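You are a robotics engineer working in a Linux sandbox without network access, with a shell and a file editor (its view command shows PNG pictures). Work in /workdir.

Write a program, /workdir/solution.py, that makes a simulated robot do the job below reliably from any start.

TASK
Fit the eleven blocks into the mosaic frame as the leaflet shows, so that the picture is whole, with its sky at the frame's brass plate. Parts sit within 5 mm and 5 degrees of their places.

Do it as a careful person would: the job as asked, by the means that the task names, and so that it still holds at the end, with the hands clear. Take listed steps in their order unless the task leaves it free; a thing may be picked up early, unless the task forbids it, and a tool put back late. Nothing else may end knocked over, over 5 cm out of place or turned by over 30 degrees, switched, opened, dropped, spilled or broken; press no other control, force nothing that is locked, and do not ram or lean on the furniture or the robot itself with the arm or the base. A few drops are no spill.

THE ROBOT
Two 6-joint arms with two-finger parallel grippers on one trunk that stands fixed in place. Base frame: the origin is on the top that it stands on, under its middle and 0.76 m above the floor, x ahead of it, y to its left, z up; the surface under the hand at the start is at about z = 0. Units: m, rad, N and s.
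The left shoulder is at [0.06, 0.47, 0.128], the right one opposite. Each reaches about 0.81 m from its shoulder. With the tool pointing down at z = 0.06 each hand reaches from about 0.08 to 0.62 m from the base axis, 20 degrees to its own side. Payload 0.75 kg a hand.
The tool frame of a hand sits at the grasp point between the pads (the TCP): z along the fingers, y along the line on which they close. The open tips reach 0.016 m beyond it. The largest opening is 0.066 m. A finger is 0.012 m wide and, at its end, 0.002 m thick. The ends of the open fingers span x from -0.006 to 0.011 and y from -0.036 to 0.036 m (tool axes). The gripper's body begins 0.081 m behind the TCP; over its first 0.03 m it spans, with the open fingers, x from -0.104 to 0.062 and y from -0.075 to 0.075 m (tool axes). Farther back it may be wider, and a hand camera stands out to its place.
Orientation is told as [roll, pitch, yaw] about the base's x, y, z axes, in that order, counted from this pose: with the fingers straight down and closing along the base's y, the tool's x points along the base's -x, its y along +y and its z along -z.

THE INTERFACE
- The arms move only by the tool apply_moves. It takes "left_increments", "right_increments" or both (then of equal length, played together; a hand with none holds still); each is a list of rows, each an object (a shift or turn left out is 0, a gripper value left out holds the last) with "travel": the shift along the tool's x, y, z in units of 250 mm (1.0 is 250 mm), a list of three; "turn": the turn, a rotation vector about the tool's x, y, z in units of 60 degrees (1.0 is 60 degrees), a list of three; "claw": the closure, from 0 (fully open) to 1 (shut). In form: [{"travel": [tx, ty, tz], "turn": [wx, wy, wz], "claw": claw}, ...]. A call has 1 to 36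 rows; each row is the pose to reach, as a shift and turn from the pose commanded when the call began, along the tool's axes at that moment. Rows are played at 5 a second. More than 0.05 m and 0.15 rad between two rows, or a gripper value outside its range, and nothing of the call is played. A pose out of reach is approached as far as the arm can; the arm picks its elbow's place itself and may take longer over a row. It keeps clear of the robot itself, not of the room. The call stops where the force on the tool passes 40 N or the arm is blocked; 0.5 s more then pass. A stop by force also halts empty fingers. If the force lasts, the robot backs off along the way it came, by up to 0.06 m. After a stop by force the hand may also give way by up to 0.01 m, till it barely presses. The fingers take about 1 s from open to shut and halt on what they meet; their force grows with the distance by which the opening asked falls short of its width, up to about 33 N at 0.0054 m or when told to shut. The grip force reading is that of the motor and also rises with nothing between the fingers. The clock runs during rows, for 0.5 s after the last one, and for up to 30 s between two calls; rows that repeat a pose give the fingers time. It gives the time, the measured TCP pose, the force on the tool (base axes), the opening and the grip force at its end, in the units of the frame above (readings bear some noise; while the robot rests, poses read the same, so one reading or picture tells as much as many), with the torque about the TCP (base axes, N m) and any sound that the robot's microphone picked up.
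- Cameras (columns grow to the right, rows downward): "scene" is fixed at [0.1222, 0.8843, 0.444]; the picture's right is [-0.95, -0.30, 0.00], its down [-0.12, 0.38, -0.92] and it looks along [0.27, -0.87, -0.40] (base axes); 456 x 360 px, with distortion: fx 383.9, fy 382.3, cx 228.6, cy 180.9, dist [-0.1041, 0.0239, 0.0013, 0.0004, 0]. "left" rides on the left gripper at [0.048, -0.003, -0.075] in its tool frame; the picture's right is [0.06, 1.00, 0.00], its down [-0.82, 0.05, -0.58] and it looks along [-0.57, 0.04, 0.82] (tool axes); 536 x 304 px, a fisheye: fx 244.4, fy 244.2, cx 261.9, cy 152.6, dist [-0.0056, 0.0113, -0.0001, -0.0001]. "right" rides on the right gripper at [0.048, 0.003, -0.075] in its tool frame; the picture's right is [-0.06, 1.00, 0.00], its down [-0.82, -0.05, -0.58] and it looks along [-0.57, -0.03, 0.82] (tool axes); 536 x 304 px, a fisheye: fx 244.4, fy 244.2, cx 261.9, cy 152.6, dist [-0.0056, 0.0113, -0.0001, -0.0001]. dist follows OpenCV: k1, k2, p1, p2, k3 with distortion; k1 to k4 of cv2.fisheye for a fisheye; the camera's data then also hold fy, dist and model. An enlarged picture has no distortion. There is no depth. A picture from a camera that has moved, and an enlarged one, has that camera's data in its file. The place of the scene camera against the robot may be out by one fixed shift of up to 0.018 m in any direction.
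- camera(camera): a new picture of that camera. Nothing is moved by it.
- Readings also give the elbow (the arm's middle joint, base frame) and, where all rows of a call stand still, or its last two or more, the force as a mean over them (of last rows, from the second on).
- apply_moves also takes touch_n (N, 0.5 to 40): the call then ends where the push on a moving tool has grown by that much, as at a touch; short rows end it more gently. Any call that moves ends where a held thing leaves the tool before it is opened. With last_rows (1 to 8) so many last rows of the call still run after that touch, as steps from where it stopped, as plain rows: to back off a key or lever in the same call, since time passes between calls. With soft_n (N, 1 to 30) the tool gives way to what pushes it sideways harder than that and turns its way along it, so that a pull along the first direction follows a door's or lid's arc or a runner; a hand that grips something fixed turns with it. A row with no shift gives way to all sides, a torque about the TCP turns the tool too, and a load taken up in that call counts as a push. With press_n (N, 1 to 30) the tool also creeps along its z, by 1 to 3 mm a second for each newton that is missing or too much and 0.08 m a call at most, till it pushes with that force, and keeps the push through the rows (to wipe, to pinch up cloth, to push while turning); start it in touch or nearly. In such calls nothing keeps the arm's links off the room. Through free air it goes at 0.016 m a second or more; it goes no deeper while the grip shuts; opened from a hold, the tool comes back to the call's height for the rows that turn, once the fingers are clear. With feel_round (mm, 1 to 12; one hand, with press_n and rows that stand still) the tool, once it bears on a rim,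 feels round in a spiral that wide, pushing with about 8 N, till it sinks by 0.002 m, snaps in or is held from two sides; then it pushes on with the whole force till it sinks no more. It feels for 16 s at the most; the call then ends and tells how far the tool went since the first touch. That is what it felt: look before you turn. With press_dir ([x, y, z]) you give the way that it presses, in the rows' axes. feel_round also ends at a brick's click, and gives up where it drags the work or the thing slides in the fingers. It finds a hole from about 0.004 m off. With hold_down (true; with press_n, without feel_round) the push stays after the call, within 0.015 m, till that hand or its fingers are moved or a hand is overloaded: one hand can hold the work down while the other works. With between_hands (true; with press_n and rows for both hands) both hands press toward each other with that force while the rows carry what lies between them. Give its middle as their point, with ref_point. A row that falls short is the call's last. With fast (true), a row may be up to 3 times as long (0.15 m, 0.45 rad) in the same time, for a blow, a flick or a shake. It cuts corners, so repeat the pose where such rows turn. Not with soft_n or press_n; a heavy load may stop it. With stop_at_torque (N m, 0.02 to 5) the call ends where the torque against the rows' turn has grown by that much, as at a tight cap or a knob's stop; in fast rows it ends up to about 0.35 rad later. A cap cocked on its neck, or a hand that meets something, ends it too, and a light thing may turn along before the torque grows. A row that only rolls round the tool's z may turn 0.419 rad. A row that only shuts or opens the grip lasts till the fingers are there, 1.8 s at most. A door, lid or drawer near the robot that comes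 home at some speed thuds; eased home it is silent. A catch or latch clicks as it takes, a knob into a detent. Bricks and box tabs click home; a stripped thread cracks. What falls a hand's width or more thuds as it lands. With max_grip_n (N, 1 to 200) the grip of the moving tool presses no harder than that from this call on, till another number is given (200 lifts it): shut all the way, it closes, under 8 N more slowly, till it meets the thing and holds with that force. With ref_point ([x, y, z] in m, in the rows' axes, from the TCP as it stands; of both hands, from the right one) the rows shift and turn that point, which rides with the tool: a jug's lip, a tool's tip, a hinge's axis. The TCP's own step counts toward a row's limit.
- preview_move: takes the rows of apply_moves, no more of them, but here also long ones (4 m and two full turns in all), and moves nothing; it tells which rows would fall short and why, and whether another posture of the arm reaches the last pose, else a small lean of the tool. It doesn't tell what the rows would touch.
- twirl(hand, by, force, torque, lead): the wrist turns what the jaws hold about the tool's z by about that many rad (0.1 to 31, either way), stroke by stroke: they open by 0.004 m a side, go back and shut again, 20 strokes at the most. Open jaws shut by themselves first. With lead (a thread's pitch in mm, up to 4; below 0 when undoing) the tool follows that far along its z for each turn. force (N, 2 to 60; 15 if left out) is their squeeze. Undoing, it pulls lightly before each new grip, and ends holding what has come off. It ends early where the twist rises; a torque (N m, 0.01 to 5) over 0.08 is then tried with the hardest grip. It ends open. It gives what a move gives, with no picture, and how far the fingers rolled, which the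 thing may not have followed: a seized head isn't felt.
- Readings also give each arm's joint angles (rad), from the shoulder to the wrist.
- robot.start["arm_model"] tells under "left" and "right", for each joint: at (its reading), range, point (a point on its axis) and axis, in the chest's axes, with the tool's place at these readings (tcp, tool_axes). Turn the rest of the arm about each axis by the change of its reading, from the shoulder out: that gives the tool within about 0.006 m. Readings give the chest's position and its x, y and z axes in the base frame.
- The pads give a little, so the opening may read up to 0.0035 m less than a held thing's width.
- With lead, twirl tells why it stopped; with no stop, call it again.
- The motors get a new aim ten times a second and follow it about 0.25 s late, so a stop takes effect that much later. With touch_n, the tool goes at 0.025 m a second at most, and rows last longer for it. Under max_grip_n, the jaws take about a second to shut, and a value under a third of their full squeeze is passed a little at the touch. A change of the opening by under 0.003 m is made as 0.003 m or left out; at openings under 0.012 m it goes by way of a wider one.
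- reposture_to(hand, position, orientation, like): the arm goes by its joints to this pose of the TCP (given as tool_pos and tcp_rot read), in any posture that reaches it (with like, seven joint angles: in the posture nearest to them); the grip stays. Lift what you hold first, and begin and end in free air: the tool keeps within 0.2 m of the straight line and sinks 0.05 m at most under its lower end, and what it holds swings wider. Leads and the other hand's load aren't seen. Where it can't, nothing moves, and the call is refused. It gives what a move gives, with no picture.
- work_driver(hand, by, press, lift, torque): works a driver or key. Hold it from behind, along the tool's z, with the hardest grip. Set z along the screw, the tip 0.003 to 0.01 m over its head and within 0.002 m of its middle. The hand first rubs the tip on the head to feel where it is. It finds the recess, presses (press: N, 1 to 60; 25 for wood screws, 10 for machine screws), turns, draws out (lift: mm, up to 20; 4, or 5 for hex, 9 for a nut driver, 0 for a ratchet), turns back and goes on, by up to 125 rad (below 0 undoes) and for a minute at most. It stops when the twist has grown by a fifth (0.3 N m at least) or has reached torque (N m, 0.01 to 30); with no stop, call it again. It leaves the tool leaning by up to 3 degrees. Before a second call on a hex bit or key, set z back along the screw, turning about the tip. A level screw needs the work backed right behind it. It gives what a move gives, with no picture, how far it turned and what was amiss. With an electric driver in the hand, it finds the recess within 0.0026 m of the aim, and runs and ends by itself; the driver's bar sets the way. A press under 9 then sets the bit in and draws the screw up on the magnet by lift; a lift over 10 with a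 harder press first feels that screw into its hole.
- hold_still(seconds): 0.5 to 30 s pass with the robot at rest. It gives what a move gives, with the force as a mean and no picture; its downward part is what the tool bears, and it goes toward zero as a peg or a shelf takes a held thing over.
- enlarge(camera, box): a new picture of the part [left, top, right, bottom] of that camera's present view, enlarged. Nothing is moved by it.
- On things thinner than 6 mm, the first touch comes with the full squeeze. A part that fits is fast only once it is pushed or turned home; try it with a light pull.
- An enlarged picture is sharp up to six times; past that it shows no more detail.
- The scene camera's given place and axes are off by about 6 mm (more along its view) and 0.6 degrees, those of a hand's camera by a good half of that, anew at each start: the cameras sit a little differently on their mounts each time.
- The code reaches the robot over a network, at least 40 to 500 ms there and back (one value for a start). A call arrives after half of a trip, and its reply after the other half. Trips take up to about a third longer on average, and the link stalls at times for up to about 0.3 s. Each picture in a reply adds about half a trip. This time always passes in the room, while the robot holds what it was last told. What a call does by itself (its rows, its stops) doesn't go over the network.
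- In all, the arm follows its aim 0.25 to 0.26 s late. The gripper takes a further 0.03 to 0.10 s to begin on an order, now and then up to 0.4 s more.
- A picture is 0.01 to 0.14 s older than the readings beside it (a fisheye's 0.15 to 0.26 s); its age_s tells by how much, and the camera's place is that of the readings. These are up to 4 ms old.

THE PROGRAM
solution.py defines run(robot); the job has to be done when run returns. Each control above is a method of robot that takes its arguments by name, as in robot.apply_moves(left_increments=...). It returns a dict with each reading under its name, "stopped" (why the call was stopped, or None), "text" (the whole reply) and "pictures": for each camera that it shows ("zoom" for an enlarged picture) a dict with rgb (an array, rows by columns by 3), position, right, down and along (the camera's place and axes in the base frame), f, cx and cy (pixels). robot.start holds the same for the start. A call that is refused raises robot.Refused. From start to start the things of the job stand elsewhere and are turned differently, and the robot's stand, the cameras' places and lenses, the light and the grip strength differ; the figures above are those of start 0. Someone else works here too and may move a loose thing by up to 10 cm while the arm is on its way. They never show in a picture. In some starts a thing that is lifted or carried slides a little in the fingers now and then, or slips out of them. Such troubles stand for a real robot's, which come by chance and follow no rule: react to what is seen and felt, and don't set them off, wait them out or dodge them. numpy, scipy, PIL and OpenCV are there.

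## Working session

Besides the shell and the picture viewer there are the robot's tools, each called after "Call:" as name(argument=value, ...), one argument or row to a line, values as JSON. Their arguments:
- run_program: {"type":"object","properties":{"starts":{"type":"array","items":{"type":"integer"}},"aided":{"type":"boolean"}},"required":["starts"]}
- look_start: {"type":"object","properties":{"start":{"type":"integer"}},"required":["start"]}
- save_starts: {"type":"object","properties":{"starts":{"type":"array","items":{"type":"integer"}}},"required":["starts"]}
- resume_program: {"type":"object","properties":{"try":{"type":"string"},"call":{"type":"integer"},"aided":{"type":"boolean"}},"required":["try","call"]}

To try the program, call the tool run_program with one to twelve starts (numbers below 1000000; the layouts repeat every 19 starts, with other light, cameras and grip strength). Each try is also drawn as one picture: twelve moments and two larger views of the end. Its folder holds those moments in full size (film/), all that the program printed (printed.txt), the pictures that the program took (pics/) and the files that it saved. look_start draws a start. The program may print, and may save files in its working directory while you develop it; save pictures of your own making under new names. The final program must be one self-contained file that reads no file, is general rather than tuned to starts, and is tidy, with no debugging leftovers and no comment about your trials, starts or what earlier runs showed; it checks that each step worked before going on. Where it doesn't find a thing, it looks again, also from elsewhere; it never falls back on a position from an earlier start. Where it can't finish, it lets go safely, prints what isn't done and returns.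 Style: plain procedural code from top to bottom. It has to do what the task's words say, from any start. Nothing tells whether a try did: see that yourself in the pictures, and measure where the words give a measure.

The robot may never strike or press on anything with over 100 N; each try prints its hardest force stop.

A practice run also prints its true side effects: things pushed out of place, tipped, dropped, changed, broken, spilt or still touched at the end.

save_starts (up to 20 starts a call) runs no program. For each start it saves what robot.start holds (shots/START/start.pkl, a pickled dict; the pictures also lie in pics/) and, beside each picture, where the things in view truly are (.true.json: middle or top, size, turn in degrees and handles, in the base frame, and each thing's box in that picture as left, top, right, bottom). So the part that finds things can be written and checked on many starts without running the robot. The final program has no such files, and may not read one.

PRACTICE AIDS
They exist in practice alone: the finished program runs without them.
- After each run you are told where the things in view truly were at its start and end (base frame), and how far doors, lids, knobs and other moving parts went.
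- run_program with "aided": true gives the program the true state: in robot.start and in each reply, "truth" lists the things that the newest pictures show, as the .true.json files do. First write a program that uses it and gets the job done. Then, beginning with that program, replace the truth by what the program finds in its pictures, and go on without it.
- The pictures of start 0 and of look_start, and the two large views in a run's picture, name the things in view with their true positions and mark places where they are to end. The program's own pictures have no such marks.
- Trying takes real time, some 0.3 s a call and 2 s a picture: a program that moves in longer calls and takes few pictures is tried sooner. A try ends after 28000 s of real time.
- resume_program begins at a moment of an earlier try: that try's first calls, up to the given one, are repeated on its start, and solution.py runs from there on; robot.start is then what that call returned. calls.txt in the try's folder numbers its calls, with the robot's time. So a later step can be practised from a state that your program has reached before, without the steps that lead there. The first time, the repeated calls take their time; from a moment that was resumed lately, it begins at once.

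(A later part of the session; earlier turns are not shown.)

Call:
run_program(
  starts=[1024,1025,1026,1027,1028,1029,1030,1031,1032,1033,1034,1035],
)

```text
start 1024: the program ran to its end; ended at 620 s after 449 calls; force stops 0; side effects: none; picture: runs/058_start1024/film.png
truly, at the start (base frame, m): square mosaic block middle [0.264, -0.494, 0.019], turned 157.0 degrees; short mosaic block middle [0.431, -0.397, 0.019], turned -55.0 degrees; middling mosaic block middle [0.372, -0.373, 0.019], turned 179.0 degrees; corner mosaic block middle [0.215, -0.382, 0.017], turned -140.0 degrees; hook mosaic block middle [0.292, -0.285, 0.019], turned -89.0 degrees; tee mosaic block middle [0.408, 0.085, 0.019], turned 89.0 degrees; notched mosaic block middle [0.28, 0.163, 0.019], turned 101.0 degrees; thick mosaic block middle [0.408, -0.285, 0.019], turned 91.0 degrees; long mosaic block middle [0.281, 0.276, 0.019], turned 84.0 degrees; zigzag mosaic block middle [0.292, 0.085, 0.019], turned -92.0 degrees; boot mosaic block middle [0.408, 0.173, 0.019], turned 90.0 degrees; drying box door middle [0.501, -0.326, 0.127], turned to 0.0 degrees (shut 0.0, open 110.0); mosaic frame middle [0.35, -0.1, 0.021], turned -90.0 degrees; mosaic work board middle [0.35, -0.1, 0.008], turned -90.0 degrees; mosaic leaflet middle [0.555, 0.08, 0.143], turned -90.0 degrees; drying box knob middle [0.494, -0.504, 0.08], turned to -35.0 degrees (shut -35.0, open 35.0)
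truly, at the end (base frame, m): square mosaic block middle [0.409, -0.027, 0.031], turned -90.0 degrees; short mosaic block middle [0.409, -0.068, 0.031], turned -90.0 degrees; middling mosaic block middle [0.395, -0.096, 0.031], turned -90.0 degrees; corner mosaic block middle [0.409, -0.138, 0.031], turned -90.0 degrees; hook mosaic block middle [0.395, -0.168, 0.031], turned -90.0 degrees; tee mosaic block middle [0.34, -0.027, 0.031], turned -90.0 degrees; notched mosaic block middle [0.34, -0.054, 0.031], turned -90.0 degrees; thick mosaic block middle [0.34, -0.137, 0.031], turned -90.0 degrees; long mosaic block middle [0.284, -0.055, 0.031], turned -90.0 degrees; zigzag mosaic block middle [0.311, -0.11, 0.031], turned -90.0 degrees; boot mosaic block middle [0.311, -0.166, 0.031], turned -89.0 degrees; drying box door middle [0.501, -0.326, 0.127], turned to 0.0 degrees (shut 0.0, open 110.0); paint cup middle [0.42, 0.35, 0.03], turned -90.0 degrees; glue bowl middle [0.42, 0.465, 0.021], turned -90.0 degrees; drying box knob middle [0.494, -0.504, 0.08], turned to -35.0 degrees (shut -35.0, open 35.0); bead jar lid middle [0.57, 0.36, 0.087], turned -90.0 degrees
truly, parts that move: drying box door turns from 0 (shut) to 110 (open) degrees: 0 at the start, 0 to 0 on the way, 0 at the end; drying box knob turns from -35 (shut) to 35 (open) degrees: -35 at the start, -35 to -35 on the way, -35 at the end
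The picture is whole.

start 1025: the program ran to its end; ended at 636 s after 455 calls; force stops 0; side effects: none; picture: runs/058_start1025/film.png
truly, at the start (base frame, m): square mosaic block middle [0.274, -0.57, 0.01], turned 35.0 degrees; short mosaic block middle [0.42, -0.487, 0.019], turned -115.0 degrees; middling mosaic block middle [0.408, -0.37, 0.019], turned 92.0 degrees; corner mosaic block middle [0.213, -0.447, 0.015], turned -83.0 degrees; hook mosaic block middle [0.292, -0.285, 0.019], turned -89.0 degrees; tee mosaic block middle [0.408, 0.085, 0.019], turned 89.0 degrees; notched mosaic block middle [0.292, 0.173, 0.019], turned -88.0 degrees; thick mosaic block middle [0.408, -0.285, 0.019], turned 91.0 degrees; long mosaic block middle [0.343, 0.256, 0.019], turned -174.0 degrees; zigzag mosaic block middle [0.292, 0.085, 0.019], turned -92.0 degrees; boot mosaic block middle [0.408, 0.173, 0.019], turned 90.0 degrees; mosaic frame middle [0.35, -0.1, 0.021], turned -90.0 degrees; mosaic work board middle [0.35, -0.1, 0.008], turned -90.0 degrees; mosaic leaflet middle [0.555, 0.08, 0.143], turned -90.0 degrees; drying box door middle [0.501, -0.326, 0.127], turned to 0.0 degrees (shut 0.0, open 110.0); drying box knob middle [0.494, -0.504, 0.08], turned to -35.0 degrees (shut -35.0, open 35.0)
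truly, at the end (base frame, m): square mosaic block middle [0.409, -0.026, 0.031], turned -90.0 degrees; short mosaic block middle [0.409, -0.067, 0.031], turned -90.0 degrees; middling mosaic block middle [0.395, -0.095, 0.031], turned -90.0 degrees; corner mosaic block middle [0.409, -0.138, 0.031], turned -90.0 degrees; hook mosaic block middle [0.395, -0.167, 0.031], turned -90.0 degrees; tee mosaic block middle [0.34, -0.026, 0.031], turned -90.0 degrees; notched mosaic block middle [0.339, -0.054, 0.031], turned -90.0 degrees; thick mosaic block middle [0.34, -0.137, 0.031], turned -90.0 degrees; long mosaic block middle [0.283, -0.054, 0.031], turned -90.0 degrees; zigzag mosaic block middle [0.312, -0.109, 0.031], turned -90.0 degrees; boot mosaic block middle [0.312, -0.164, 0.031], turned -90.0 degrees; drying box door middle [0.501, -0.326, 0.127], turned to 0.0 degrees (shut 0.0, open 110.0); paint cup middle [0.42, 0.35, 0.03], turned -90.0 degrees; glue bowl middle [0.42, 0.465, 0.021], turned -90.0 degrees; drying box knob middle [0.494, -0.504, 0.08], turned to -35.0 degrees (shut -35.0, open 35.0); bead jar lid middle [0.57, 0.36, 0.087], turned -90.0 degrees
truly, parts that move: drying box door turns from 0 (shut) to 110 (open) degrees: 0 at the start, 0 to 0 on the way, 0 at the end; drying box knob turns from -35 (shut) to 35 (open) degrees: -35 at the start, -35 to -35 on the way, -35 at the end
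Setback: the notched block lies differently than was thought.
The picture is whole.

start 1026: the program ran to its end; ended at 704 s after 480 calls; force stops 0; side effects: none; picture: runs/058_start1026/film.png
truly, at the start (base frame, m): square mosaic block middle [0.257, -0.454, 0.01], turned -144.0 degrees; short mosaic block middle [0.407, -0.367, 0.019], turned -175.0 degrees; middling mosaic block middle [0.408, -0.27, 0.019], turned 92.0 degrees; corner mosaic block middle [0.209, -0.289, 0.015], turned -18.0 degrees; hook mosaic block middle [0.311, -0.197, 0.019], turned -89.0 degrees; tee mosaic block middle [0.408, 0.185, 0.019], turned 89.0 degrees; notched mosaic block middle [0.292, 0.273, 0.019], turned -88.0 degrees; thick mosaic block middle [0.408, -0.185, 0.019], turned 91.0 degrees; long mosaic block middle [0.303, 0.411, 0.018], turned 78.0 degrees; zigzag mosaic block middle [0.292, 0.185, 0.019], turned -92.0 degrees; boot mosaic block middle [0.408, 0.273, 0.019], turned 90.0 degrees; drying box door middle [0.501, -0.226, 0.127], turned to 0.0 degrees (shut 0.0, open 110.0); mosaic frame middle [0.35, 0.0, 0.021], turned -90.0 degrees; mosaic work board middle [0.35, 0.0, 0.008], turned -90.0 degrees; mosaic leaflet middle [0.555, 0.18, 0.143], turned -90.0 degrees; drying box knob middle [0.494, -0.404, 0.08], turned to -35.0 degrees (shut -35.0, open 35.0)
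truly, at the end (base frame, m): square mosaic block middle [0.408, 0.071, 0.031], turned -90.0 degrees; short mosaic block middle [0.408, 0.03, 0.031], turned -90.0 degrees; middling mosaic block middle [0.394, 0.002, 0.031], turned -90.0 degrees; corner mosaic block middle [0.408, -0.041, 0.031], turned -90.0 degrees; hook mosaic block middle [0.394, -0.07, 0.031], turned -90.0 degrees; tee mosaic block middle [0.339, 0.071, 0.031], turned -90.0 degrees; notched mosaic block middle [0.339, 0.044, 0.031], turned -90.0 degrees; thick mosaic block middle [0.338, -0.039, 0.031], turned -90.0 degrees; long mosaic block middle [0.283, 0.044, 0.031], turned -90.0 degrees; zigzag mosaic block middle [0.31, -0.012, 0.031], turned -90.0 degrees; boot mosaic block middle [0.309, -0.068, 0.031], turned -90.0 degrees; drying box plug middle [0.42, -0.598, 0.16], turned 180.0 degrees; paint cup middle [0.42, 0.45, 0.03], turned -90.0 degrees; drying box knob middle [0.494, -0.404, 0.08], turned to -35.0 degrees (shut -35.0, open 35.0); drying box door middle [0.501, -0.226, 0.127], turned to 0.0 degrees (shut 0.0, open 110.0); glue bowl middle [0.42, 0.565, 0.021], turned -90.0 degrees
truly, parts that move: drying box door turns from 0 (shut) to 110 (open) degrees: 0 at the start, 0 to 0 on the way, 0 at the end; drying box knob turns from -35 (shut) to 35 (open) degrees: -35 at the start, -35 to -35 on the way, -35 at the end
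Setback: the thick block lies differently than was thought.
The picture is whole.

start 1027: the program ran to its end; ended at 797 s after 483 calls; force stops 0; side effects: none; picture: runs/058_start1027/film.png
truly, at the start (base frame, m): square mosaic block middle [0.279, -0.428, 0.015], turned 165.0 degrees; short mosaic block middle [0.365, -0.362, 0.019], turned -102.0 degrees; middling mosaic block middle [0.479, -0.317, 0.015], turned 0.0 degrees; corner mosaic block middle [0.267, -0.269, 0.019], turned -126.0 degrees; hook mosaic block middle [0.292, -0.185, 0.019], turned -89.0 degrees; tee mosaic block middle [0.419, 0.17, 0.019], turned 95.0 degrees; notched mosaic block middle [0.275, 0.28, 0.019], turned -67.0 degrees; thick mosaic block middle [0.431, -0.208, 0.019], turned 72.0 degrees; long mosaic block middle [0.269, 0.395, 0.019], turned 45.0 degrees; zigzag mosaic block middle [0.275, 0.176, 0.019], turned -65.0 degrees; boot mosaic block middle [0.408, 0.273, 0.019], turned 90.0 degrees; drying box door middle [0.501, -0.226, 0.127], turned to -0.0 degrees (shut 0.0, open 110.0); mosaic frame middle [0.35, 0.0, 0.021], turned -90.0 degrees; mosaic work board middle [0.35, 0.0, 0.008], turned -90.0 degrees; mosaic leaflet middle [0.555, 0.18, 0.143], turned -90.0 degrees; drying box knob middle [0.494, -0.404, 0.08], turned to -35.0 degrees (shut -35.0, open 35.0)
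truly, at the end (base frame, m): square mosaic block middle [0.407, 0.073, 0.031], turned -90.0 degrees; short mosaic block middle [0.407, 0.031, 0.031], turned -90.0 degrees; middling mosaic block middle [0.393, 0.002, 0.031], turned -91.0 degrees; corner mosaic block middle [0.407, -0.041, 0.031], turned -90.0 degrees; hook mosaic block middle [0.393, -0.069, 0.031], turned -90.0 degrees; tee mosaic block middle [0.338, 0.072, 0.031], turned -90.0 degrees; notched mosaic block middle [0.338, 0.045, 0.031], turned -90.0 degrees; thick mosaic block middle [0.338, -0.038, 0.031], turned -91.0 degrees; long mosaic block middle [0.282, 0.045, 0.031], turned -90.0 degrees; zigzag mosaic block middle [0.309, -0.011, 0.031], turned -90.0 degrees; boot mosaic block middle [0.309, -0.066, 0.031], turned -90.0 degrees; paint cup middle [0.42, 0.45, 0.03], turned -90.0 degrees; drying box plug middle [0.42, -0.598, 0.16], turned 180.0 degrees; drying box knob middle [0.494, -0.404, 0.08], turned to -35.0 degrees (shut -35.0, open 35.0); drying box door middle [0.501, -0.226, 0.127], turned to -0.0 degrees (shut 0.0, open 110.0); glue bowl middle [0.42, 0.565, 0.021], turned -90.0 degrees
truly, parts that move: drying box door turns from 0 (shut) to 110 (open) degrees: -0 at the start, -0 to -0 on the way, -0 at the end; drying box knob turns from -35 (shut) to 35 (open) degrees: -35 at the start, -35 to -35 on the way, -35 at the end
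Setback: the boot block lies differently than was thought.
The picture is whole.

start 1028: the program ran to its end; ended at 828 s after 506 calls; force stops 0; side effects: none; picture: runs/058_start1028/film.png
truly, at the start (base frame, m): square mosaic block middle [0.289, -0.426, 0.019], turned -66.0 degrees; short mosaic block middle [0.409, -0.42, 0.019], turned 73.0 degrees; middling mosaic block middle [0.398, -0.349, 0.019], turned 65.0 degrees; corner mosaic block middle [0.21, -0.325, 0.016], turned -163.0 degrees; hook mosaic block middle [0.295, -0.208, 0.019], turned 93.0 degrees; tee mosaic block middle [0.408, 0.135, 0.019], turned 89.0 degrees; notched mosaic block middle [0.292, 0.223, 0.019], turned -88.0 degrees; thick mosaic block middle [0.408, -0.235, 0.019], turned 91.0 degrees; long mosaic block middle [0.315, 0.3, 0.019], turned 1.0 degrees; zigzag mosaic block middle [0.292, 0.135, 0.019], turned -92.0 degrees; boot mosaic block middle [0.408, 0.223, 0.019], turned 90.0 degrees; drying box door middle [0.501, -0.276, 0.127], turned to 0.0 degrees (shut 0.0, open 110.0); mosaic leaflet middle [0.555, 0.13, 0.143], turned -90.0 degrees; mosaic frame middle [0.35, -0.05, 0.021], turned -90.0 degrees; mosaic work board middle [0.35, -0.05, 0.008], turned -90.0 degrees; drying box knob middle [0.494, -0.454, 0.08], turned to -35.0 degrees (shut -35.0, open 35.0)
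truly, at the end (base frame, m): square mosaic block middle [0.408, 0.021, 0.031], turned -90.0 degrees; short mosaic block middle [0.408, -0.02, 0.031], turned -90.0 degrees; middling mosaic block middle [0.393, -0.049, 0.031], turned -91.0 degrees; corner mosaic block middle [0.408, -0.091, 0.031], turned -90.0 degrees; hook mosaic block middle [0.394, -0.12, 0.031], turned -90.0 degrees; tee mosaic block middle [0.338, 0.021, 0.031], turned -90.0 degrees; notched mosaic block middle [0.338, -0.007, 0.031], turned -90.0 degrees; thick mosaic block middle [0.338, -0.09, 0.031], turned -90.0 degrees; long mosaic block middle [0.282, -0.007, 0.031], turned -91.0 degrees; zigzag mosaic block middle [0.309, -0.062, 0.031], turned -90.0 degrees; boot mosaic block middle [0.308, -0.118, 0.031], turned -90.0 degrees; paint cup middle [0.42, 0.4, 0.03], turned -90.0 degrees; drying box knob middle [0.494, -0.454, 0.08], turned to -35.0 degrees (shut -35.0, open 35.0); drying box door middle [0.501, -0.276, 0.127], turned to 0.0 degrees (shut 0.0, open 110.0); glue bowl middle [0.42, 0.515, 0.021], turned -90.0 degrees; drying box plug middle [0.42, -0.648, 0.16], turned 180.0 degrees
truly, parts that move: drying box door turns from 0 (shut) to 110 (open) degrees: 0 at the start, 0 to 0 on the way, 0 at the end; drying box knob turns from -35 (shut) to 35 (open) degrees: -35 at the start, -35 to -35 on the way, -35 at the end
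The picture is whole.

start 1029: the program ran to its end; ended at 771 s after 535 calls; force stops 0; side effects: none; picture: runs/058_start1029/film.png
truly, at the start (base frame, m): square mosaic block middle [0.248, -0.389, 0.019], turned -140.0 degrees; short mosaic block middle [0.401, -0.366, 0.019], turned 142.0 degrees; middling mosaic block middle [0.408, -0.27, 0.019], turned 92.0 degrees; corner mosaic block middle [0.213, -0.285, 0.015], turned 176.0 degrees; hook mosaic block middle [0.272, -0.192, 0.019], turned 31.0 degrees; tee mosaic block middle [0.439, 0.179, 0.019], turned -1.0 degrees; notched mosaic block middle [0.292, 0.273, 0.019], turned -88.0 degrees; thick mosaic block middle [0.466, -0.178, 0.019], turned -178.0 degrees; long mosaic block middle [0.299, 0.403, 0.019], turned -30.0 degrees; zigzag mosaic block middle [0.292, 0.185, 0.019], turned -92.0 degrees; boot mosaic block middle [0.408, 0.273, 0.019], turned 90.0 degrees; mosaic frame middle [0.35, 0.0, 0.021], turned -90.0 degrees; drying box door middle [0.501, -0.226, 0.127], turned to -0.0 degrees (shut 0.0, open 110.0); mosaic work board middle [0.35, 0.0, 0.008], turned -90.0 degrees; mosaic leaflet middle [0.555, 0.18, 0.143], turned -90.0 degrees; drying box knob middle [0.494, -0.404, 0.08], turned to -35.0 degrees (shut -35.0, open 35.0)
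truly, at the end (base frame, m): square mosaic block middle [0.409, 0.074, 0.031], turned -90.0 degrees; short mosaic block middle [0.409, 0.032, 0.031], turned -90.0 degrees; middling mosaic block middle [0.395, 0.003, 0.031], turned -90.0 degrees; corner mosaic block middle [0.409, -0.039, 0.031], turned -90.0 degrees; hook mosaic block middle [0.395, -0.067, 0.031], turned -90.0 degrees; tee mosaic block middle [0.34, 0.073, 0.031], turned -90.0 degrees; notched mosaic block middle [0.34, 0.046, 0.031], turned -90.0 degrees; thick mosaic block middle [0.34, -0.038, 0.031], turned -91.0 degrees; long mosaic block middle [0.284, 0.045, 0.031], turned -91.0 degrees; zigzag mosaic block middle [0.311, -0.01, 0.031], turned -91.0 degrees; boot mosaic block middle [0.312, -0.066, 0.031], turned -91.0 degrees; paint cup middle [0.42, 0.45, 0.03], turned -90.0 degrees; drying box plug middle [0.42, -0.598, 0.16], turned -180.0 degrees; drying box knob middle [0.494, -0.404, 0.08], turned to -35.0 degrees (shut -35.0, open 35.0); drying box door middle [0.501, -0.226, 0.127], turned to -0.0 degrees (shut 0.0, open 110.0); glue bowl middle [0.42, 0.565, 0.021], turned -90.0 degrees
truly, parts that move: drying box door turns from 0 (shut) to 110 (open) degrees: -0 at the start, -0 to -0 on the way, -0 at the end; drying box knob turns from -35 (shut) to 35 (open) degrees: -35 at the start, -35 to -35 on the way, -35 at the end
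Setback: the thick block lies differently than was thought.
The picture is whole.

start 1030: the program ran to its end; ended at 789 s after 527 calls; force stops 0; side effects: none; picture: runs/058_start1030/film.png
truly, at the start (base frame, m): square mosaic block middle [0.29, -0.355, 0.019], turned -178.0 degrees; short mosaic block middle [0.41, -0.353, 0.019], turned 30.0 degrees; middling mosaic block middle [0.374, -0.265, 0.019], turned -72.0 degrees; corner mosaic block middle [0.158, -0.337, 0.01], turned -121.0 degrees; hook mosaic block middle [0.25, -0.201, 0.019], turned 118.0 degrees; tee mosaic block middle [0.408, 0.185, 0.019], turned 89.0 degrees; notched mosaic block middle [0.292, 0.273, 0.019], turned -88.0 degrees; thick mosaic block middle [0.408, -0.185, 0.019], turned 91.0 degrees; long mosaic block middle [0.269, 0.375, 0.019], turned -178.0 degrees; zigzag mosaic block middle [0.273, 0.187, 0.019], turned -100.0 degrees; boot mosaic block middle [0.408, 0.273, 0.019], turned 90.0 degrees; mosaic frame middle [0.35, 0.0, 0.021], turned -90.0 degrees; drying box door middle [0.501, -0.226, 0.127], turned to 0.0 degrees (shut 0.0, open 110.0); mosaic leaflet middle [0.555, 0.18, 0.143], turned -90.0 degrees; mosaic work board middle [0.35, 0.0, 0.008], turned -90.0 degrees; drying box knob middle [0.494, -0.404, 0.08], turned to -35.0 degrees (shut -35.0, open 35.0)
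truly, at the end (base frame, m): square mosaic block middle [0.408, 0.072, 0.031], turned -90.0 degrees; short mosaic block middle [0.408, 0.031, 0.031], turned -90.0 degrees; middling mosaic block middle [0.394, 0.002, 0.031], turned -91.0 degrees; corner mosaic block middle [0.408, -0.041, 0.031], turned -90.0 degrees; hook mosaic block middle [0.394, -0.069, 0.031], turned -90.0 degrees; tee mosaic block middle [0.339, 0.072, 0.031], turned -90.0 degrees; notched mosaic block middle [0.339, 0.044, 0.031], turned -90.0 degrees; thick mosaic block middle [0.339, -0.039, 0.031], turned -90.0 degrees; long mosaic block middle [0.283, 0.044, 0.031], turned -90.0 degrees; zigzag mosaic block middle [0.311, -0.011, 0.031], turned -90.0 degrees; boot mosaic block middle [0.311, -0.067, 0.031], turned -90.0 degrees; paint cup middle [0.42, 0.45, 0.03], turned -90.0 degrees; drying box plug middle [0.42, -0.598, 0.16], turned 180.0 degrees; drying box knob middle [0.494, -0.404, 0.08], turned to -35.0 degrees (shut -35.0, open 35.0); drying box door middle [0.501, -0.226, 0.127], turned to 0.0 degrees (shut 0.0, open 110.0); glue bowl middle [0.42, 0.565, 0.021], turned -90.0 degrees
truly, parts that move: drying box door turns from 0 (shut) to 110 (open) degrees: 0 at the start, 0 to 0 on the way, 0 at the end; drying box knob turns from -35 (shut) to 35 (open) degrees: -35 at the start, -35 to -35 on the way, -35 at the end
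The picture is whole.

start 1031: the program ran to its end; ended at 946 s after 572 calls; force stops 0; side effects: none; picture: runs/058_start1031/film.png
truly, at the start (base frame, m): square mosaic block middle [0.218, -0.477, 0.01], turned -150.0 degrees; short mosaic block middle [0.426, -0.41, 0.017], turned 15.0 degrees; middling mosaic block middle [0.408, -0.27, 0.019], turned 92.0 degrees; corner mosaic block middle [0.127, -0.247, 0.01], turned 148.0 degrees; hook mosaic block middle [0.292, -0.185, 0.019], turned -89.0 degrees; tee mosaic block middle [0.408, 0.185, 0.019], turned 89.0 degrees; notched mosaic block middle [0.292, 0.273, 0.019], turned -88.0 degrees; thick mosaic block middle [0.408, -0.185, 0.019], turned 91.0 degrees; long mosaic block middle [0.294, 0.381, 0.019], turned -59.0 degrees; zigzag mosaic block middle [0.292, 0.185, 0.019], turned -92.0 degrees; boot mosaic block middle [0.408, 0.273, 0.019], turned 90.0 degrees; drying box door middle [0.501, -0.226, 0.127], turned to 0.0 degrees (shut 0.0, open 110.0); mosaic frame middle [0.35, 0.0, 0.021], turned -90.0 degrees; mosaic work board middle [0.35, 0.0, 0.008], turned -90.0 degrees; mosaic leaflet middle [0.555, 0.18, 0.143], turned -90.0 degrees; drying box knob middle [0.494, -0.404, 0.08], turned to -35.0 degrees (shut -35.0, open 35.0)
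truly, at the end (base frame, m): square mosaic block middle [0.408, 0.071, 0.031], turned -90.0 degrees; short mosaic block middle [0.407, 0.03, 0.031], turned -90.0 degrees; middling mosaic block middle [0.393, 0.001, 0.031], turned -91.0 degrees; corner mosaic block middle [0.407, -0.042, 0.031], turned -91.0 degrees; hook mosaic block middle [0.393, -0.07, 0.031], turned -90.0 degrees; tee mosaic block middle [0.338, 0.07, 0.031], turned -91.0 degrees; notched mosaic block middle [0.338, 0.043, 0.031], turned -91.0 degrees; thick mosaic block middle [0.338, -0.039, 0.031], turned -91.0 degrees; long mosaic block middle [0.282, 0.044, 0.031], turned -91.0 degrees; zigzag mosaic block middle [0.309, -0.012, 0.031], turned -90.0 degrees; boot mosaic block middle [0.309, -0.068, 0.031], turned -91.0 degrees; drying box plug middle [0.42, -0.598, 0.16], turned 180.0 degrees; paint cup middle [0.42, 0.45, 0.03], turned -90.0 degrees; drying box knob middle [0.494, -0.404, 0.08], turned to -35.0 degrees (shut -35.0, open 35.0); drying box door middle [0.501, -0.226, 0.127], turned to 0.0 degrees (shut 0.0, open 110.0); glue bowl middle [0.42, 0.565, 0.021], turned -90.0 degrees
truly, parts that move: drying box door turns from 0 (shut) to 110 (open) degrees: 0 at the start, 0 to 0 on the way, 0 at the end; drying box knob turns from -35 (shut) to 35 (open) degrees: -35 at the start, -35 to -35 on the way, -35 at the end
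Setback: the short block lies differently than was thought.
Setback: the left arm was stopped: stopped in row 20 (left hand): the held thing left the tool; the commanded pose is now the measured one.
The picture is whole.

start 1032: the program ran to its end; ended at 816 s after 514 calls; force stops 0; side effects: none; picture: runs/058_start1032/film.png
truly, at the start (base frame, m): square mosaic block middle [0.219, -0.487, 0.017], turned -172.0 degrees; short mosaic block middle [0.396, -0.512, 0.014], turned 91.0 degrees; middling mosaic block middle [0.401, -0.405, 0.019], turned 7.0 degrees; corner mosaic block middle [0.229, -0.379, 0.019], turned -8.0 degrees; hook mosaic block middle [0.281, -0.281, 0.019], turned 101.0 degrees; tee mosaic block middle [0.408, 0.085, 0.019], turned 89.0 degrees; notched mosaic block middle [0.292, 0.173, 0.019], turned -88.0 degrees; thick mosaic block middle [0.408, -0.285, 0.019], turned 91.0 degrees; long mosaic block middle [0.267, 0.319, 0.016], turned 135.0 degrees; zigzag mosaic block middle [0.292, 0.085, 0.019], turned -92.0 degrees; boot mosaic block middle [0.408, 0.173, 0.019], turned 90.0 degrees; mosaic leaflet middle [0.555, 0.08, 0.143], turned -90.0 degrees; mosaic frame middle [0.35, -0.1, 0.021], turned -90.0 degrees; mosaic work board middle [0.35, -0.1, 0.008], turned -90.0 degrees; drying box door middle [0.501, -0.326, 0.127], turned to 0.0 degrees (shut 0.0, open 110.0); paint cup middle [0.42, 0.35, 0.03], turned -90.0 degrees
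truly, at the end (base frame, m): square mosaic block middle [0.408, -0.028, 0.031], turned -90.0 degrees; short mosaic block middle [0.408, -0.069, 0.031], turned -90.0 degrees; middling mosaic block middle [0.394, -0.098, 0.031], turned -90.0 degrees; corner mosaic block middle [0.408, -0.14, 0.031], turned -90.0 degrees; hook mosaic block middle [0.394, -0.169, 0.031], turned -90.0 degrees; tee mosaic block middle [0.339, -0.028, 0.031], turned -90.0 degrees; notched mosaic block middle [0.339, -0.056, 0.031], turned -90.0 degrees; thick mosaic block middle [0.339, -0.139, 0.031], turned -90.0 degrees; long mosaic block middle [0.282, -0.056, 0.031], turned -90.0 degrees; zigzag mosaic block middle [0.311, -0.111, 0.031], turned -90.0 degrees; boot mosaic block middle [0.31, -0.167, 0.031], turned -91.0 degrees; drying box door middle [0.501, -0.326, 0.127], turned to 0.0 degrees (shut 0.0, open 110.0); paint cup middle [0.42, 0.35, 0.03], turned -90.0 degrees; glue bowl middle [0.42, 0.465, 0.021], turned -90.0 degrees; drying box knob middle [0.494, -0.504, 0.08], turned to -35.0 degrees (shut -35.0, open 35.0); bead jar lid middle [0.57, 0.36, 0.087], turned -90.0 degrees
truly, parts that move: drying box door turns from 0 (shut) to 110 (open) degrees: 0 at the start, 0 to 0 on the way, 0 at the end; drying box knob turns from -35 (shut) to 35 (open) degrees: -35 at the start, -35 to -35 on the way, -35 at the end
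The picture is whole.

start 1033: the program ran to its end; ended at 911 s after 512 calls; force stops 0; side effects: none; picture: runs/058_start1033/film.png
truly, at the start (base frame, m): square mosaic block middle [0.266, -0.366, 0.019], turned -178.0 degrees; short mosaic block middle [0.398, -0.416, 0.015], turned 60.0 degrees; middling mosaic block middle [0.467, -0.276, 0.019], turned 178.0 degrees; corner mosaic block middle [0.247, -0.271, 0.019], turned -157.0 degrees; hook mosaic block middle [0.292, -0.185, 0.019], turned -89.0 degrees; tee mosaic block middle [0.425, 0.177, 0.019], turned -170.0 degrees; notched mosaic block middle [0.292, 0.273, 0.019], turned -88.0 degrees; thick mosaic block middle [0.408, -0.185, 0.019], turned 91.0 degrees; long mosaic block middle [0.324, 0.418, 0.017], turned 83.0 degrees; zigzag mosaic block middle [0.292, 0.185, 0.019], turned -92.0 degrees; boot mosaic block middle [0.417, 0.353, 0.019], turned 72.0 degrees; drying box door middle [0.501, -0.226, 0.127], turned to 0.0 degrees (shut 0.0, open 110.0); mosaic frame middle [0.35, 0.0, 0.021], turned -90.0 degrees; mosaic work board middle [0.35, 0.0, 0.008], turned -90.0 degrees; mosaic leaflet middle [0.555, 0.18, 0.143], turned -90.0 degrees; paint cup middle [0.42, 0.45, 0.03], turned -90.0 degrees
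truly, at the end (base frame, m): square mosaic block middle [0.408, 0.071, 0.031], turned -90.0 degrees; short mosaic block middle [0.408, 0.03, 0.031], turned -90.0 degrees; middling mosaic block middle [0.393, 0.001, 0.031], turned -90.0 degrees; corner mosaic block middle [0.407, -0.042, 0.031], turned -90.0 degrees; hook mosaic block middle [0.393, -0.07, 0.031], turned -90.0 degrees; tee mosaic block middle [0.338, 0.071, 0.031], turned -90.0 degrees; notched mosaic block middle [0.338, 0.044, 0.031], turned -90.0 degrees; thick mosaic block middle [0.338, -0.04, 0.031], turned -90.0 degrees; long mosaic block middle [0.283, 0.043, 0.031], turned -90.0 degrees; zigzag mosaic block middle [0.31, -0.012, 0.031], turned -90.0 degrees; boot mosaic block middle [0.31, -0.068, 0.031], turned -90.0 degrees; paint cup middle [0.42, 0.45, 0.03], turned -90.0 degrees; drying box plug middle [0.42, -0.598, 0.16], turned 180.0 degrees; drying box knob middle [0.494, -0.404, 0.08], turned to -35.0 degrees (shut -35.0, open 35.0); drying box door middle [0.501, -0.226, 0.127], turned to -0.0 degrees (shut 0.0, open 110.0); glue bowl middle [0.42, 0.565, 0.021], turned -90.0 degrees
truly, parts that move: drying box door turns from 0 (shut) to 110 (open) degrees: 0 at the start, 0 to 0 on the way, -0 at the end; drying box knob turns from -35 (shut) to 35 (open) degrees: -35 at the start, -35 to -35 on the way, -35 at the end
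The picture is whole.

start 1034: the program ran to its end; ended at 703 s after 476 calls; force stops 0; side effects: none; picture: runs/058_start1034/film.png
truly, at the start (base frame, m): square mosaic block middle [0.239, -0.463, 0.017], turned 147.0 degrees; short mosaic block middle [0.387, -0.437, 0.019], turned 156.0 degrees; middling mosaic block middle [0.358, -0.32, 0.019], turned 92.0 degrees; corner mosaic block middle [0.197, -0.318, 0.019], turned 139.0 degrees; hook mosaic block middle [0.242, -0.235, 0.019], turned -89.0 degrees; tee mosaic block middle [0.358, 0.135, 0.019], turned 89.0 degrees; notched mosaic block middle [0.223, 0.234, 0.019], turned 16.0 degrees; thick mosaic block middle [0.358, -0.235, 0.019], turned 91.0 degrees; long mosaic block middle [0.269, 0.375, 0.016], turned 84.0 degrees; zigzag mosaic block middle [0.242, 0.135, 0.019], turned -92.0 degrees; boot mosaic block middle [0.363, 0.271, 0.019], turned 124.0 degrees; mosaic leaflet middle [0.505, 0.13, 0.143], turned -90.0 degrees; drying box door middle [0.451, -0.276, 0.127], turned to 0.0 degrees (shut 0.0, open 110.0); mosaic frame middle [0.3, -0.05, 0.021], turned -90.0 degrees; mosaic work board middle [0.3, -0.05, 0.008], turned -90.0 degrees; paint cup middle [0.37, 0.4, 0.03], turned -90.0 degrees
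truly, at the end (base frame, m): square mosaic block middle [0.359, 0.024, 0.031], turned -90.0 degrees; short mosaic block middle [0.359, -0.017, 0.031], turned -90.0 degrees; middling mosaic block middle [0.344, -0.046, 0.031], turned -91.0 degrees; corner mosaic block middle [0.359, -0.089, 0.031], turned -90.0 degrees; hook mosaic block middle [0.345, -0.117, 0.031], turned -90.0 degrees; tee mosaic block middle [0.289, 0.024, 0.031], turned -90.0 degrees; notched mosaic block middle [0.289, -0.004, 0.031], turned -90.0 degrees; thick mosaic block middle [0.289, -0.087, 0.031], turned -90.0 degrees; long mosaic block middle [0.233, -0.004, 0.031], turned -90.0 degrees; zigzag mosaic block middle [0.261, -0.059, 0.031], turned -90.0 degrees; boot mosaic block middle [0.26, -0.114, 0.031], turned -90.0 degrees; paint cup middle [0.37, 0.4, 0.03], turned -90.0 degrees; drying box knob middle [0.444, -0.454, 0.08], turned to -35.0 degrees (shut -35.0, open 35.0); drying box door middle [0.451, -0.276, 0.127], turned to 0.0 degrees (shut 0.0, open 110.0); glue bowl middle [0.37, 0.515, 0.021], turned -90.0 degrees; bead jar lid middle [0.52, 0.41, 0.087], turned -90.0 degrees
truly, parts that move: drying box door turns from 0 (shut) to 110 (open) degrees: 0 at the start, 0 to 0 on the way, 0 at the end; drying box knob turns from -35 (shut) to 35 (open) degrees: -35 at the start, -35 to -35 on the way, -35 at the end
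Setback: the hook block caught on a neighbour.
Setback: the long block lies differently than was thought.
The picture is whole.

start 1035: the program ran to its end; ended at 778 s after 466 calls; force stops 0; side effects: none; picture: runs/058_start1035/film.png
truly, at the start (base frame, m): square mosaic block middle [0.288, -0.379, 0.019], turned 142.0 degrees; short mosaic block middle [0.375, -0.363, 0.019], turned 48.0 degrees; middling mosaic block middle [0.408, -0.27, 0.019], turned 92.0 degrees; corner mosaic block middle [0.188, -0.233, 0.01], turned -112.0 degrees; hook mosaic block middle [0.303, -0.202, 0.019], turned 128.0 degrees; tee mosaic block middle [0.408, 0.185, 0.019], turned 89.0 degrees; notched mosaic block middle [0.292, 0.273, 0.019], turned -88.0 degrees; thick mosaic block middle [0.432, -0.171, 0.019], turned 85.0 degrees; long mosaic block middle [0.266, 0.423, 0.016], turned -78.0 degrees; zigzag mosaic block middle [0.267, 0.182, 0.019], turned -10.0 degrees; boot mosaic block middle [0.392, 0.323, 0.019], turned -23.0 degrees; mosaic leaflet middle [0.555, 0.18, 0.143], turned -90.0 degrees; mosaic frame middle [0.35, 0.0, 0.021], turned -90.0 degrees; mosaic work board middle [0.35, 0.0, 0.008], turned -90.0 degrees; paint cup middle [0.42, 0.45, 0.03], turned -90.0 degrees; drying box door middle [0.501, -0.226, 0.127], turned to 0.0 degrees (shut 0.0, open 110.0)
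truly, at the end (base frame, m): square mosaic block middle [0.408, 0.072, 0.031], turned -90.0 degrees; short mosaic block middle [0.408, 0.03, 0.031], turned -90.0 degrees; middling mosaic block middle [0.394, 0.001, 0.031], turned -90.0 degrees; corner mosaic block middle [0.408, -0.042, 0.031], turned -90.0 degrees; hook mosaic block middle [0.394, -0.07, 0.031], turned -90.0 degrees; tee mosaic block middle [0.338, 0.071, 0.031], turned -90.0 degrees; notched mosaic block middle [0.338, 0.044, 0.031], turned -90.0 degrees; thick mosaic block middle [0.338, -0.04, 0.031], turned -90.0 degrees; long mosaic block middle [0.282, 0.044, 0.031], turned -90.0 degrees; zigzag mosaic block middle [0.31, -0.012, 0.031], turned -90.0 degrees; boot mosaic block middle [0.309, -0.067, 0.031], turned -90.0 degrees; paint cup middle [0.42, 0.45, 0.03], turned -90.0 degrees; drying box knob middle [0.494, -0.404, 0.08], turned to -35.0 degrees (shut -35.0, open 35.0); drying box plug middle [0.42, -0.598, 0.16], turned 180.0 degrees; drying box door middle [0.501, -0.226, 0.127], turned to 0.0 degrees (shut 0.0, open 110.0); glue bowl middle [0.42, 0.565, 0.021], turned -90.0 degrees
truly, parts that move: drying box door turns from 0 (shut) to 110 (open) degrees: 0 at the start, 0 to 0 on the way, 0 at the end; drying box knob turns from -35 (shut) to 35 (open) degrees: -35 at the start, -35 to -35 on the way, -35 at the end
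Setback: the zigzag block is not where it was.
The picture is whole.
```

```bash
cd /workdir && cat > /tmp/chk2.py <<'EOF'
import numpy as np, itertools, glob, cv2
K="ShmckTNPLZB"
nom=np.array([(56,70),(56,28),(42,0),(56,-42),(42,-70),(-14,70),(-14,42),(-14,-42),(-70,42),(-42,-14),(-42,-70)],float)
R={
1024:((350,-100),[409,-27,409,-68,395,-96,409,-138,395,-168,340,-27,340,-54,340,-137,284,-55,311,-110,311,-166]),
1025:((350,-100),[409,-26,409,-67,395,-95,409,-138,395,-167,340,-26,339,-54,340,-137,283,-54,312,-109,312,-164]),
1026:((350,0),[408,71,408,30,394,2,408,-41,394,-70,339,71,339,44,338,-39,283,44,310,-12,309,-68]),
1027:((350,0),[407,73,407,31,393,2,407,-41,393,-69,338,72,338,45,338,-38,282,45,309,-11,309,-66]),
1028:((350,-50),[408,21,408,-20,393,-49,408,-91,394,-120,338,21,338,-7,338,-90,282,-7,309,-62,308,-118]),
1029:((350,0),[409,74,409,32,395,3,409,-39,395,-67,340,73,340,46,340,-38,284,45,311,-10,312,-66]),
1030:((350,0),[408,72,408,31,394,2,408,-41,394,-69,339,72,339,44,339,-39,283,44,311,-11,311,-67]),
1031:((350,0),[408,71,407,30,393,1,407,-42,393,-70,338,70,338,43,338,-39,282,44,309,-12,309,-68]),
1032:((350,-100),[408,-28,408,-69,394,-98,408,-140,394,-169,339,-28,339,-56,339,-139,282,-56,311,-111,310,-167]),
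1033:((350,0),[408,71,408,30,393,1,407,-42,393,-70,338,71,338,44,338,-40,283,43,310,-12,310,-68]),
1034:((300,-50),[359,24,359,-17,344,-46,359,-89,345,-117,289,24,289,-4,289,-87,233,-4,261,-59,260,-114]),
1035:((350,0),[408,72,408,30,394,1,408,-42,394,-70,338,71,338,44,338,-40,282,44,310,-12,309,-67]),
}
ix=lambda s:[K.index(c) for c in s]
for s,(f,v) in R.items():
    d=np.array(v,float).reshape(-1,2)-f-nom
    xs=(d[ix("Shmck"),0].max()-1,d[ix("LZB"),0].min()+1); ys=(d[ix("STL"),1].max()-1,d[ix("kB"),1].min()+1)
    worst=max(np.hypot(*(d-c).T).max() for c in itertools.product(xs,ys))
    print(s,'frame shift x',xs,'y',ys,'worst in frame %.1f'%worst,'| against the start place %.1f'%np.hypot(*d.T).max())
ims=[]
for s in (1025,1031,1034):
    for p in sorted(glob.glob('/workdir/runs/058_start%d/pics/*zoom*.png'%s),key=lambda p:int(p.split('/')[-1].split('_')[0]))[-2:]:
        ims.append(cv2.resize(cv2.imread(p),(560,380)))
cv2.imwrite('/tmp/ends.png',np.vstack([np.hstack(ims[i:i+2]) for i in range(0,len(ims),2)]))
EOF
python3 /tmp/chk2.py | sed 's/np.float64//g'; cmp solution.py bak/final_058.py && cmp solution.py runs/058_start1035/solution.py && echo "solution.py is the tested build"; grep -nE "open\(|pickle|truth|#D" solution.py
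```

```text
1024 frame shift x ((2.0), (4.0)) y ((2.0), (3.0)) worst in frame 3.6 | against the start place 6.4
1025 frame shift x ((2.0), (4.0)) y ((3.0), (4.0)) worst in frame 3.6 | against the start place 7.2
1026 frame shift x ((1.0), (2.0)) y ((1.0), (1.0)) worst in frame 2.2 | against the start place 3.6
1027 frame shift x ((0.0), (2.0)) y ((2.0), (2.0)) worst in frame 2.8 | against the start place 4.5
1028 frame shift x ((1.0), (1.0)) y ((0.0), (1.0)) worst in frame 2.2 | against the start place 2.8
1029 frame shift x ((2.0), (4.0)) y ((3.0), (4.0)) worst in frame 2.2 | against the start place 5.7
1030 frame shift x ((1.0), (4.0)) y ((1.0), (2.0)) worst in frame 2.8 | against the start place 4.2
1031 frame shift x ((1.0), (2.0)) y ((1.0), (1.0)) worst in frame 2.2 | against the start place 3.6
1032 frame shift x ((1.0), (3.0)) y ((1.0), (2.0)) worst in frame 2.8 | against the start place 4.2
1033 frame shift x ((1.0), (3.0)) y ((0.0), (1.0)) worst in frame 2.2 | against the start place 3.2
1034 frame shift x ((2.0), (3.0)) y ((3.0), (4.0)) worst in frame 3.2 | against the start place 6.3
1035 frame shift x ((1.0), (2.0)) y ((1.0), (1.0)) worst in frame 2.2 | against the start place 3.2
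solution.py is the tested build
```

View /tmp/ends.png

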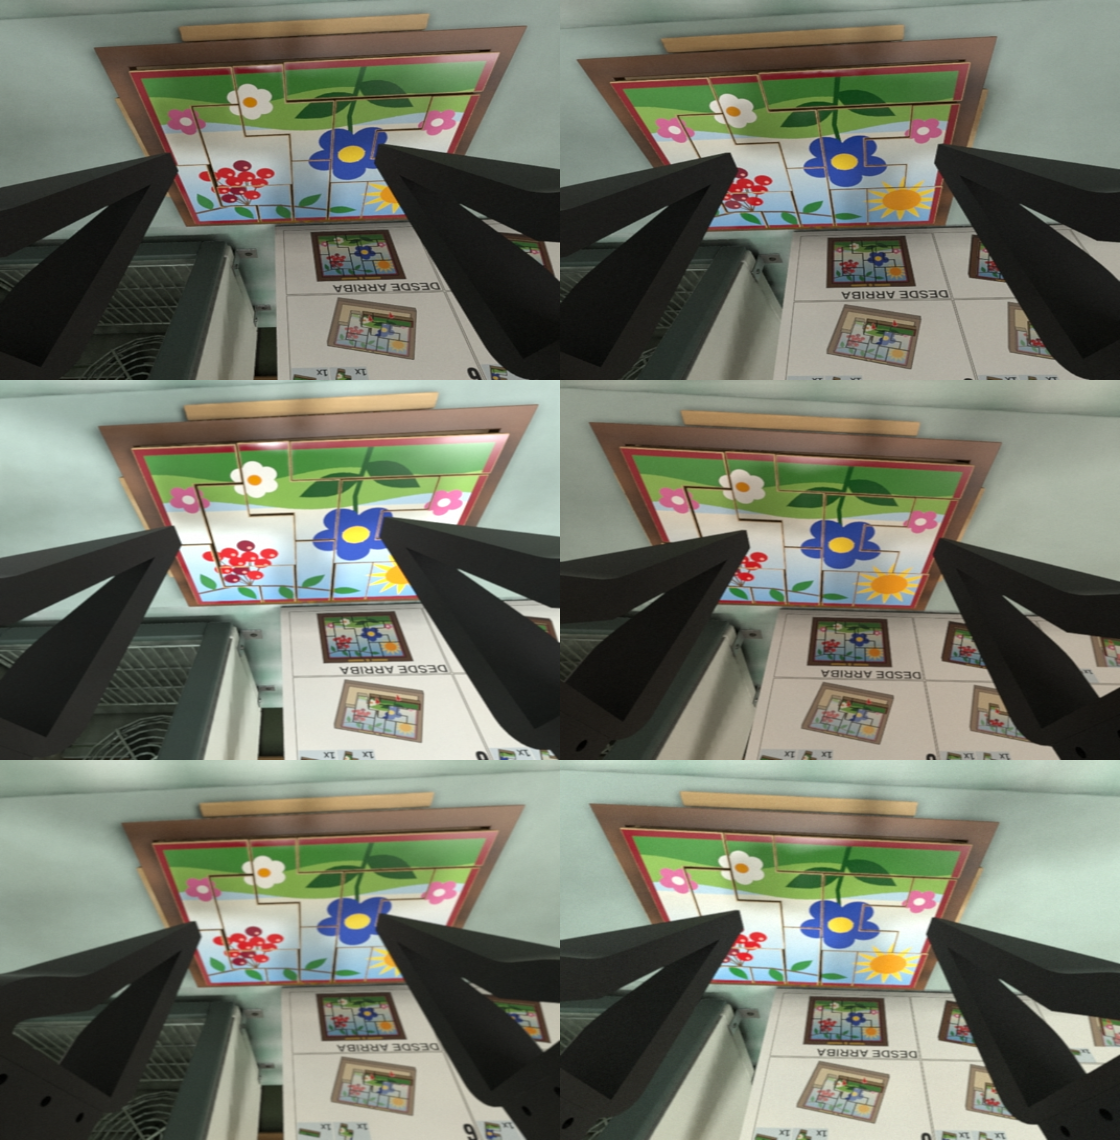

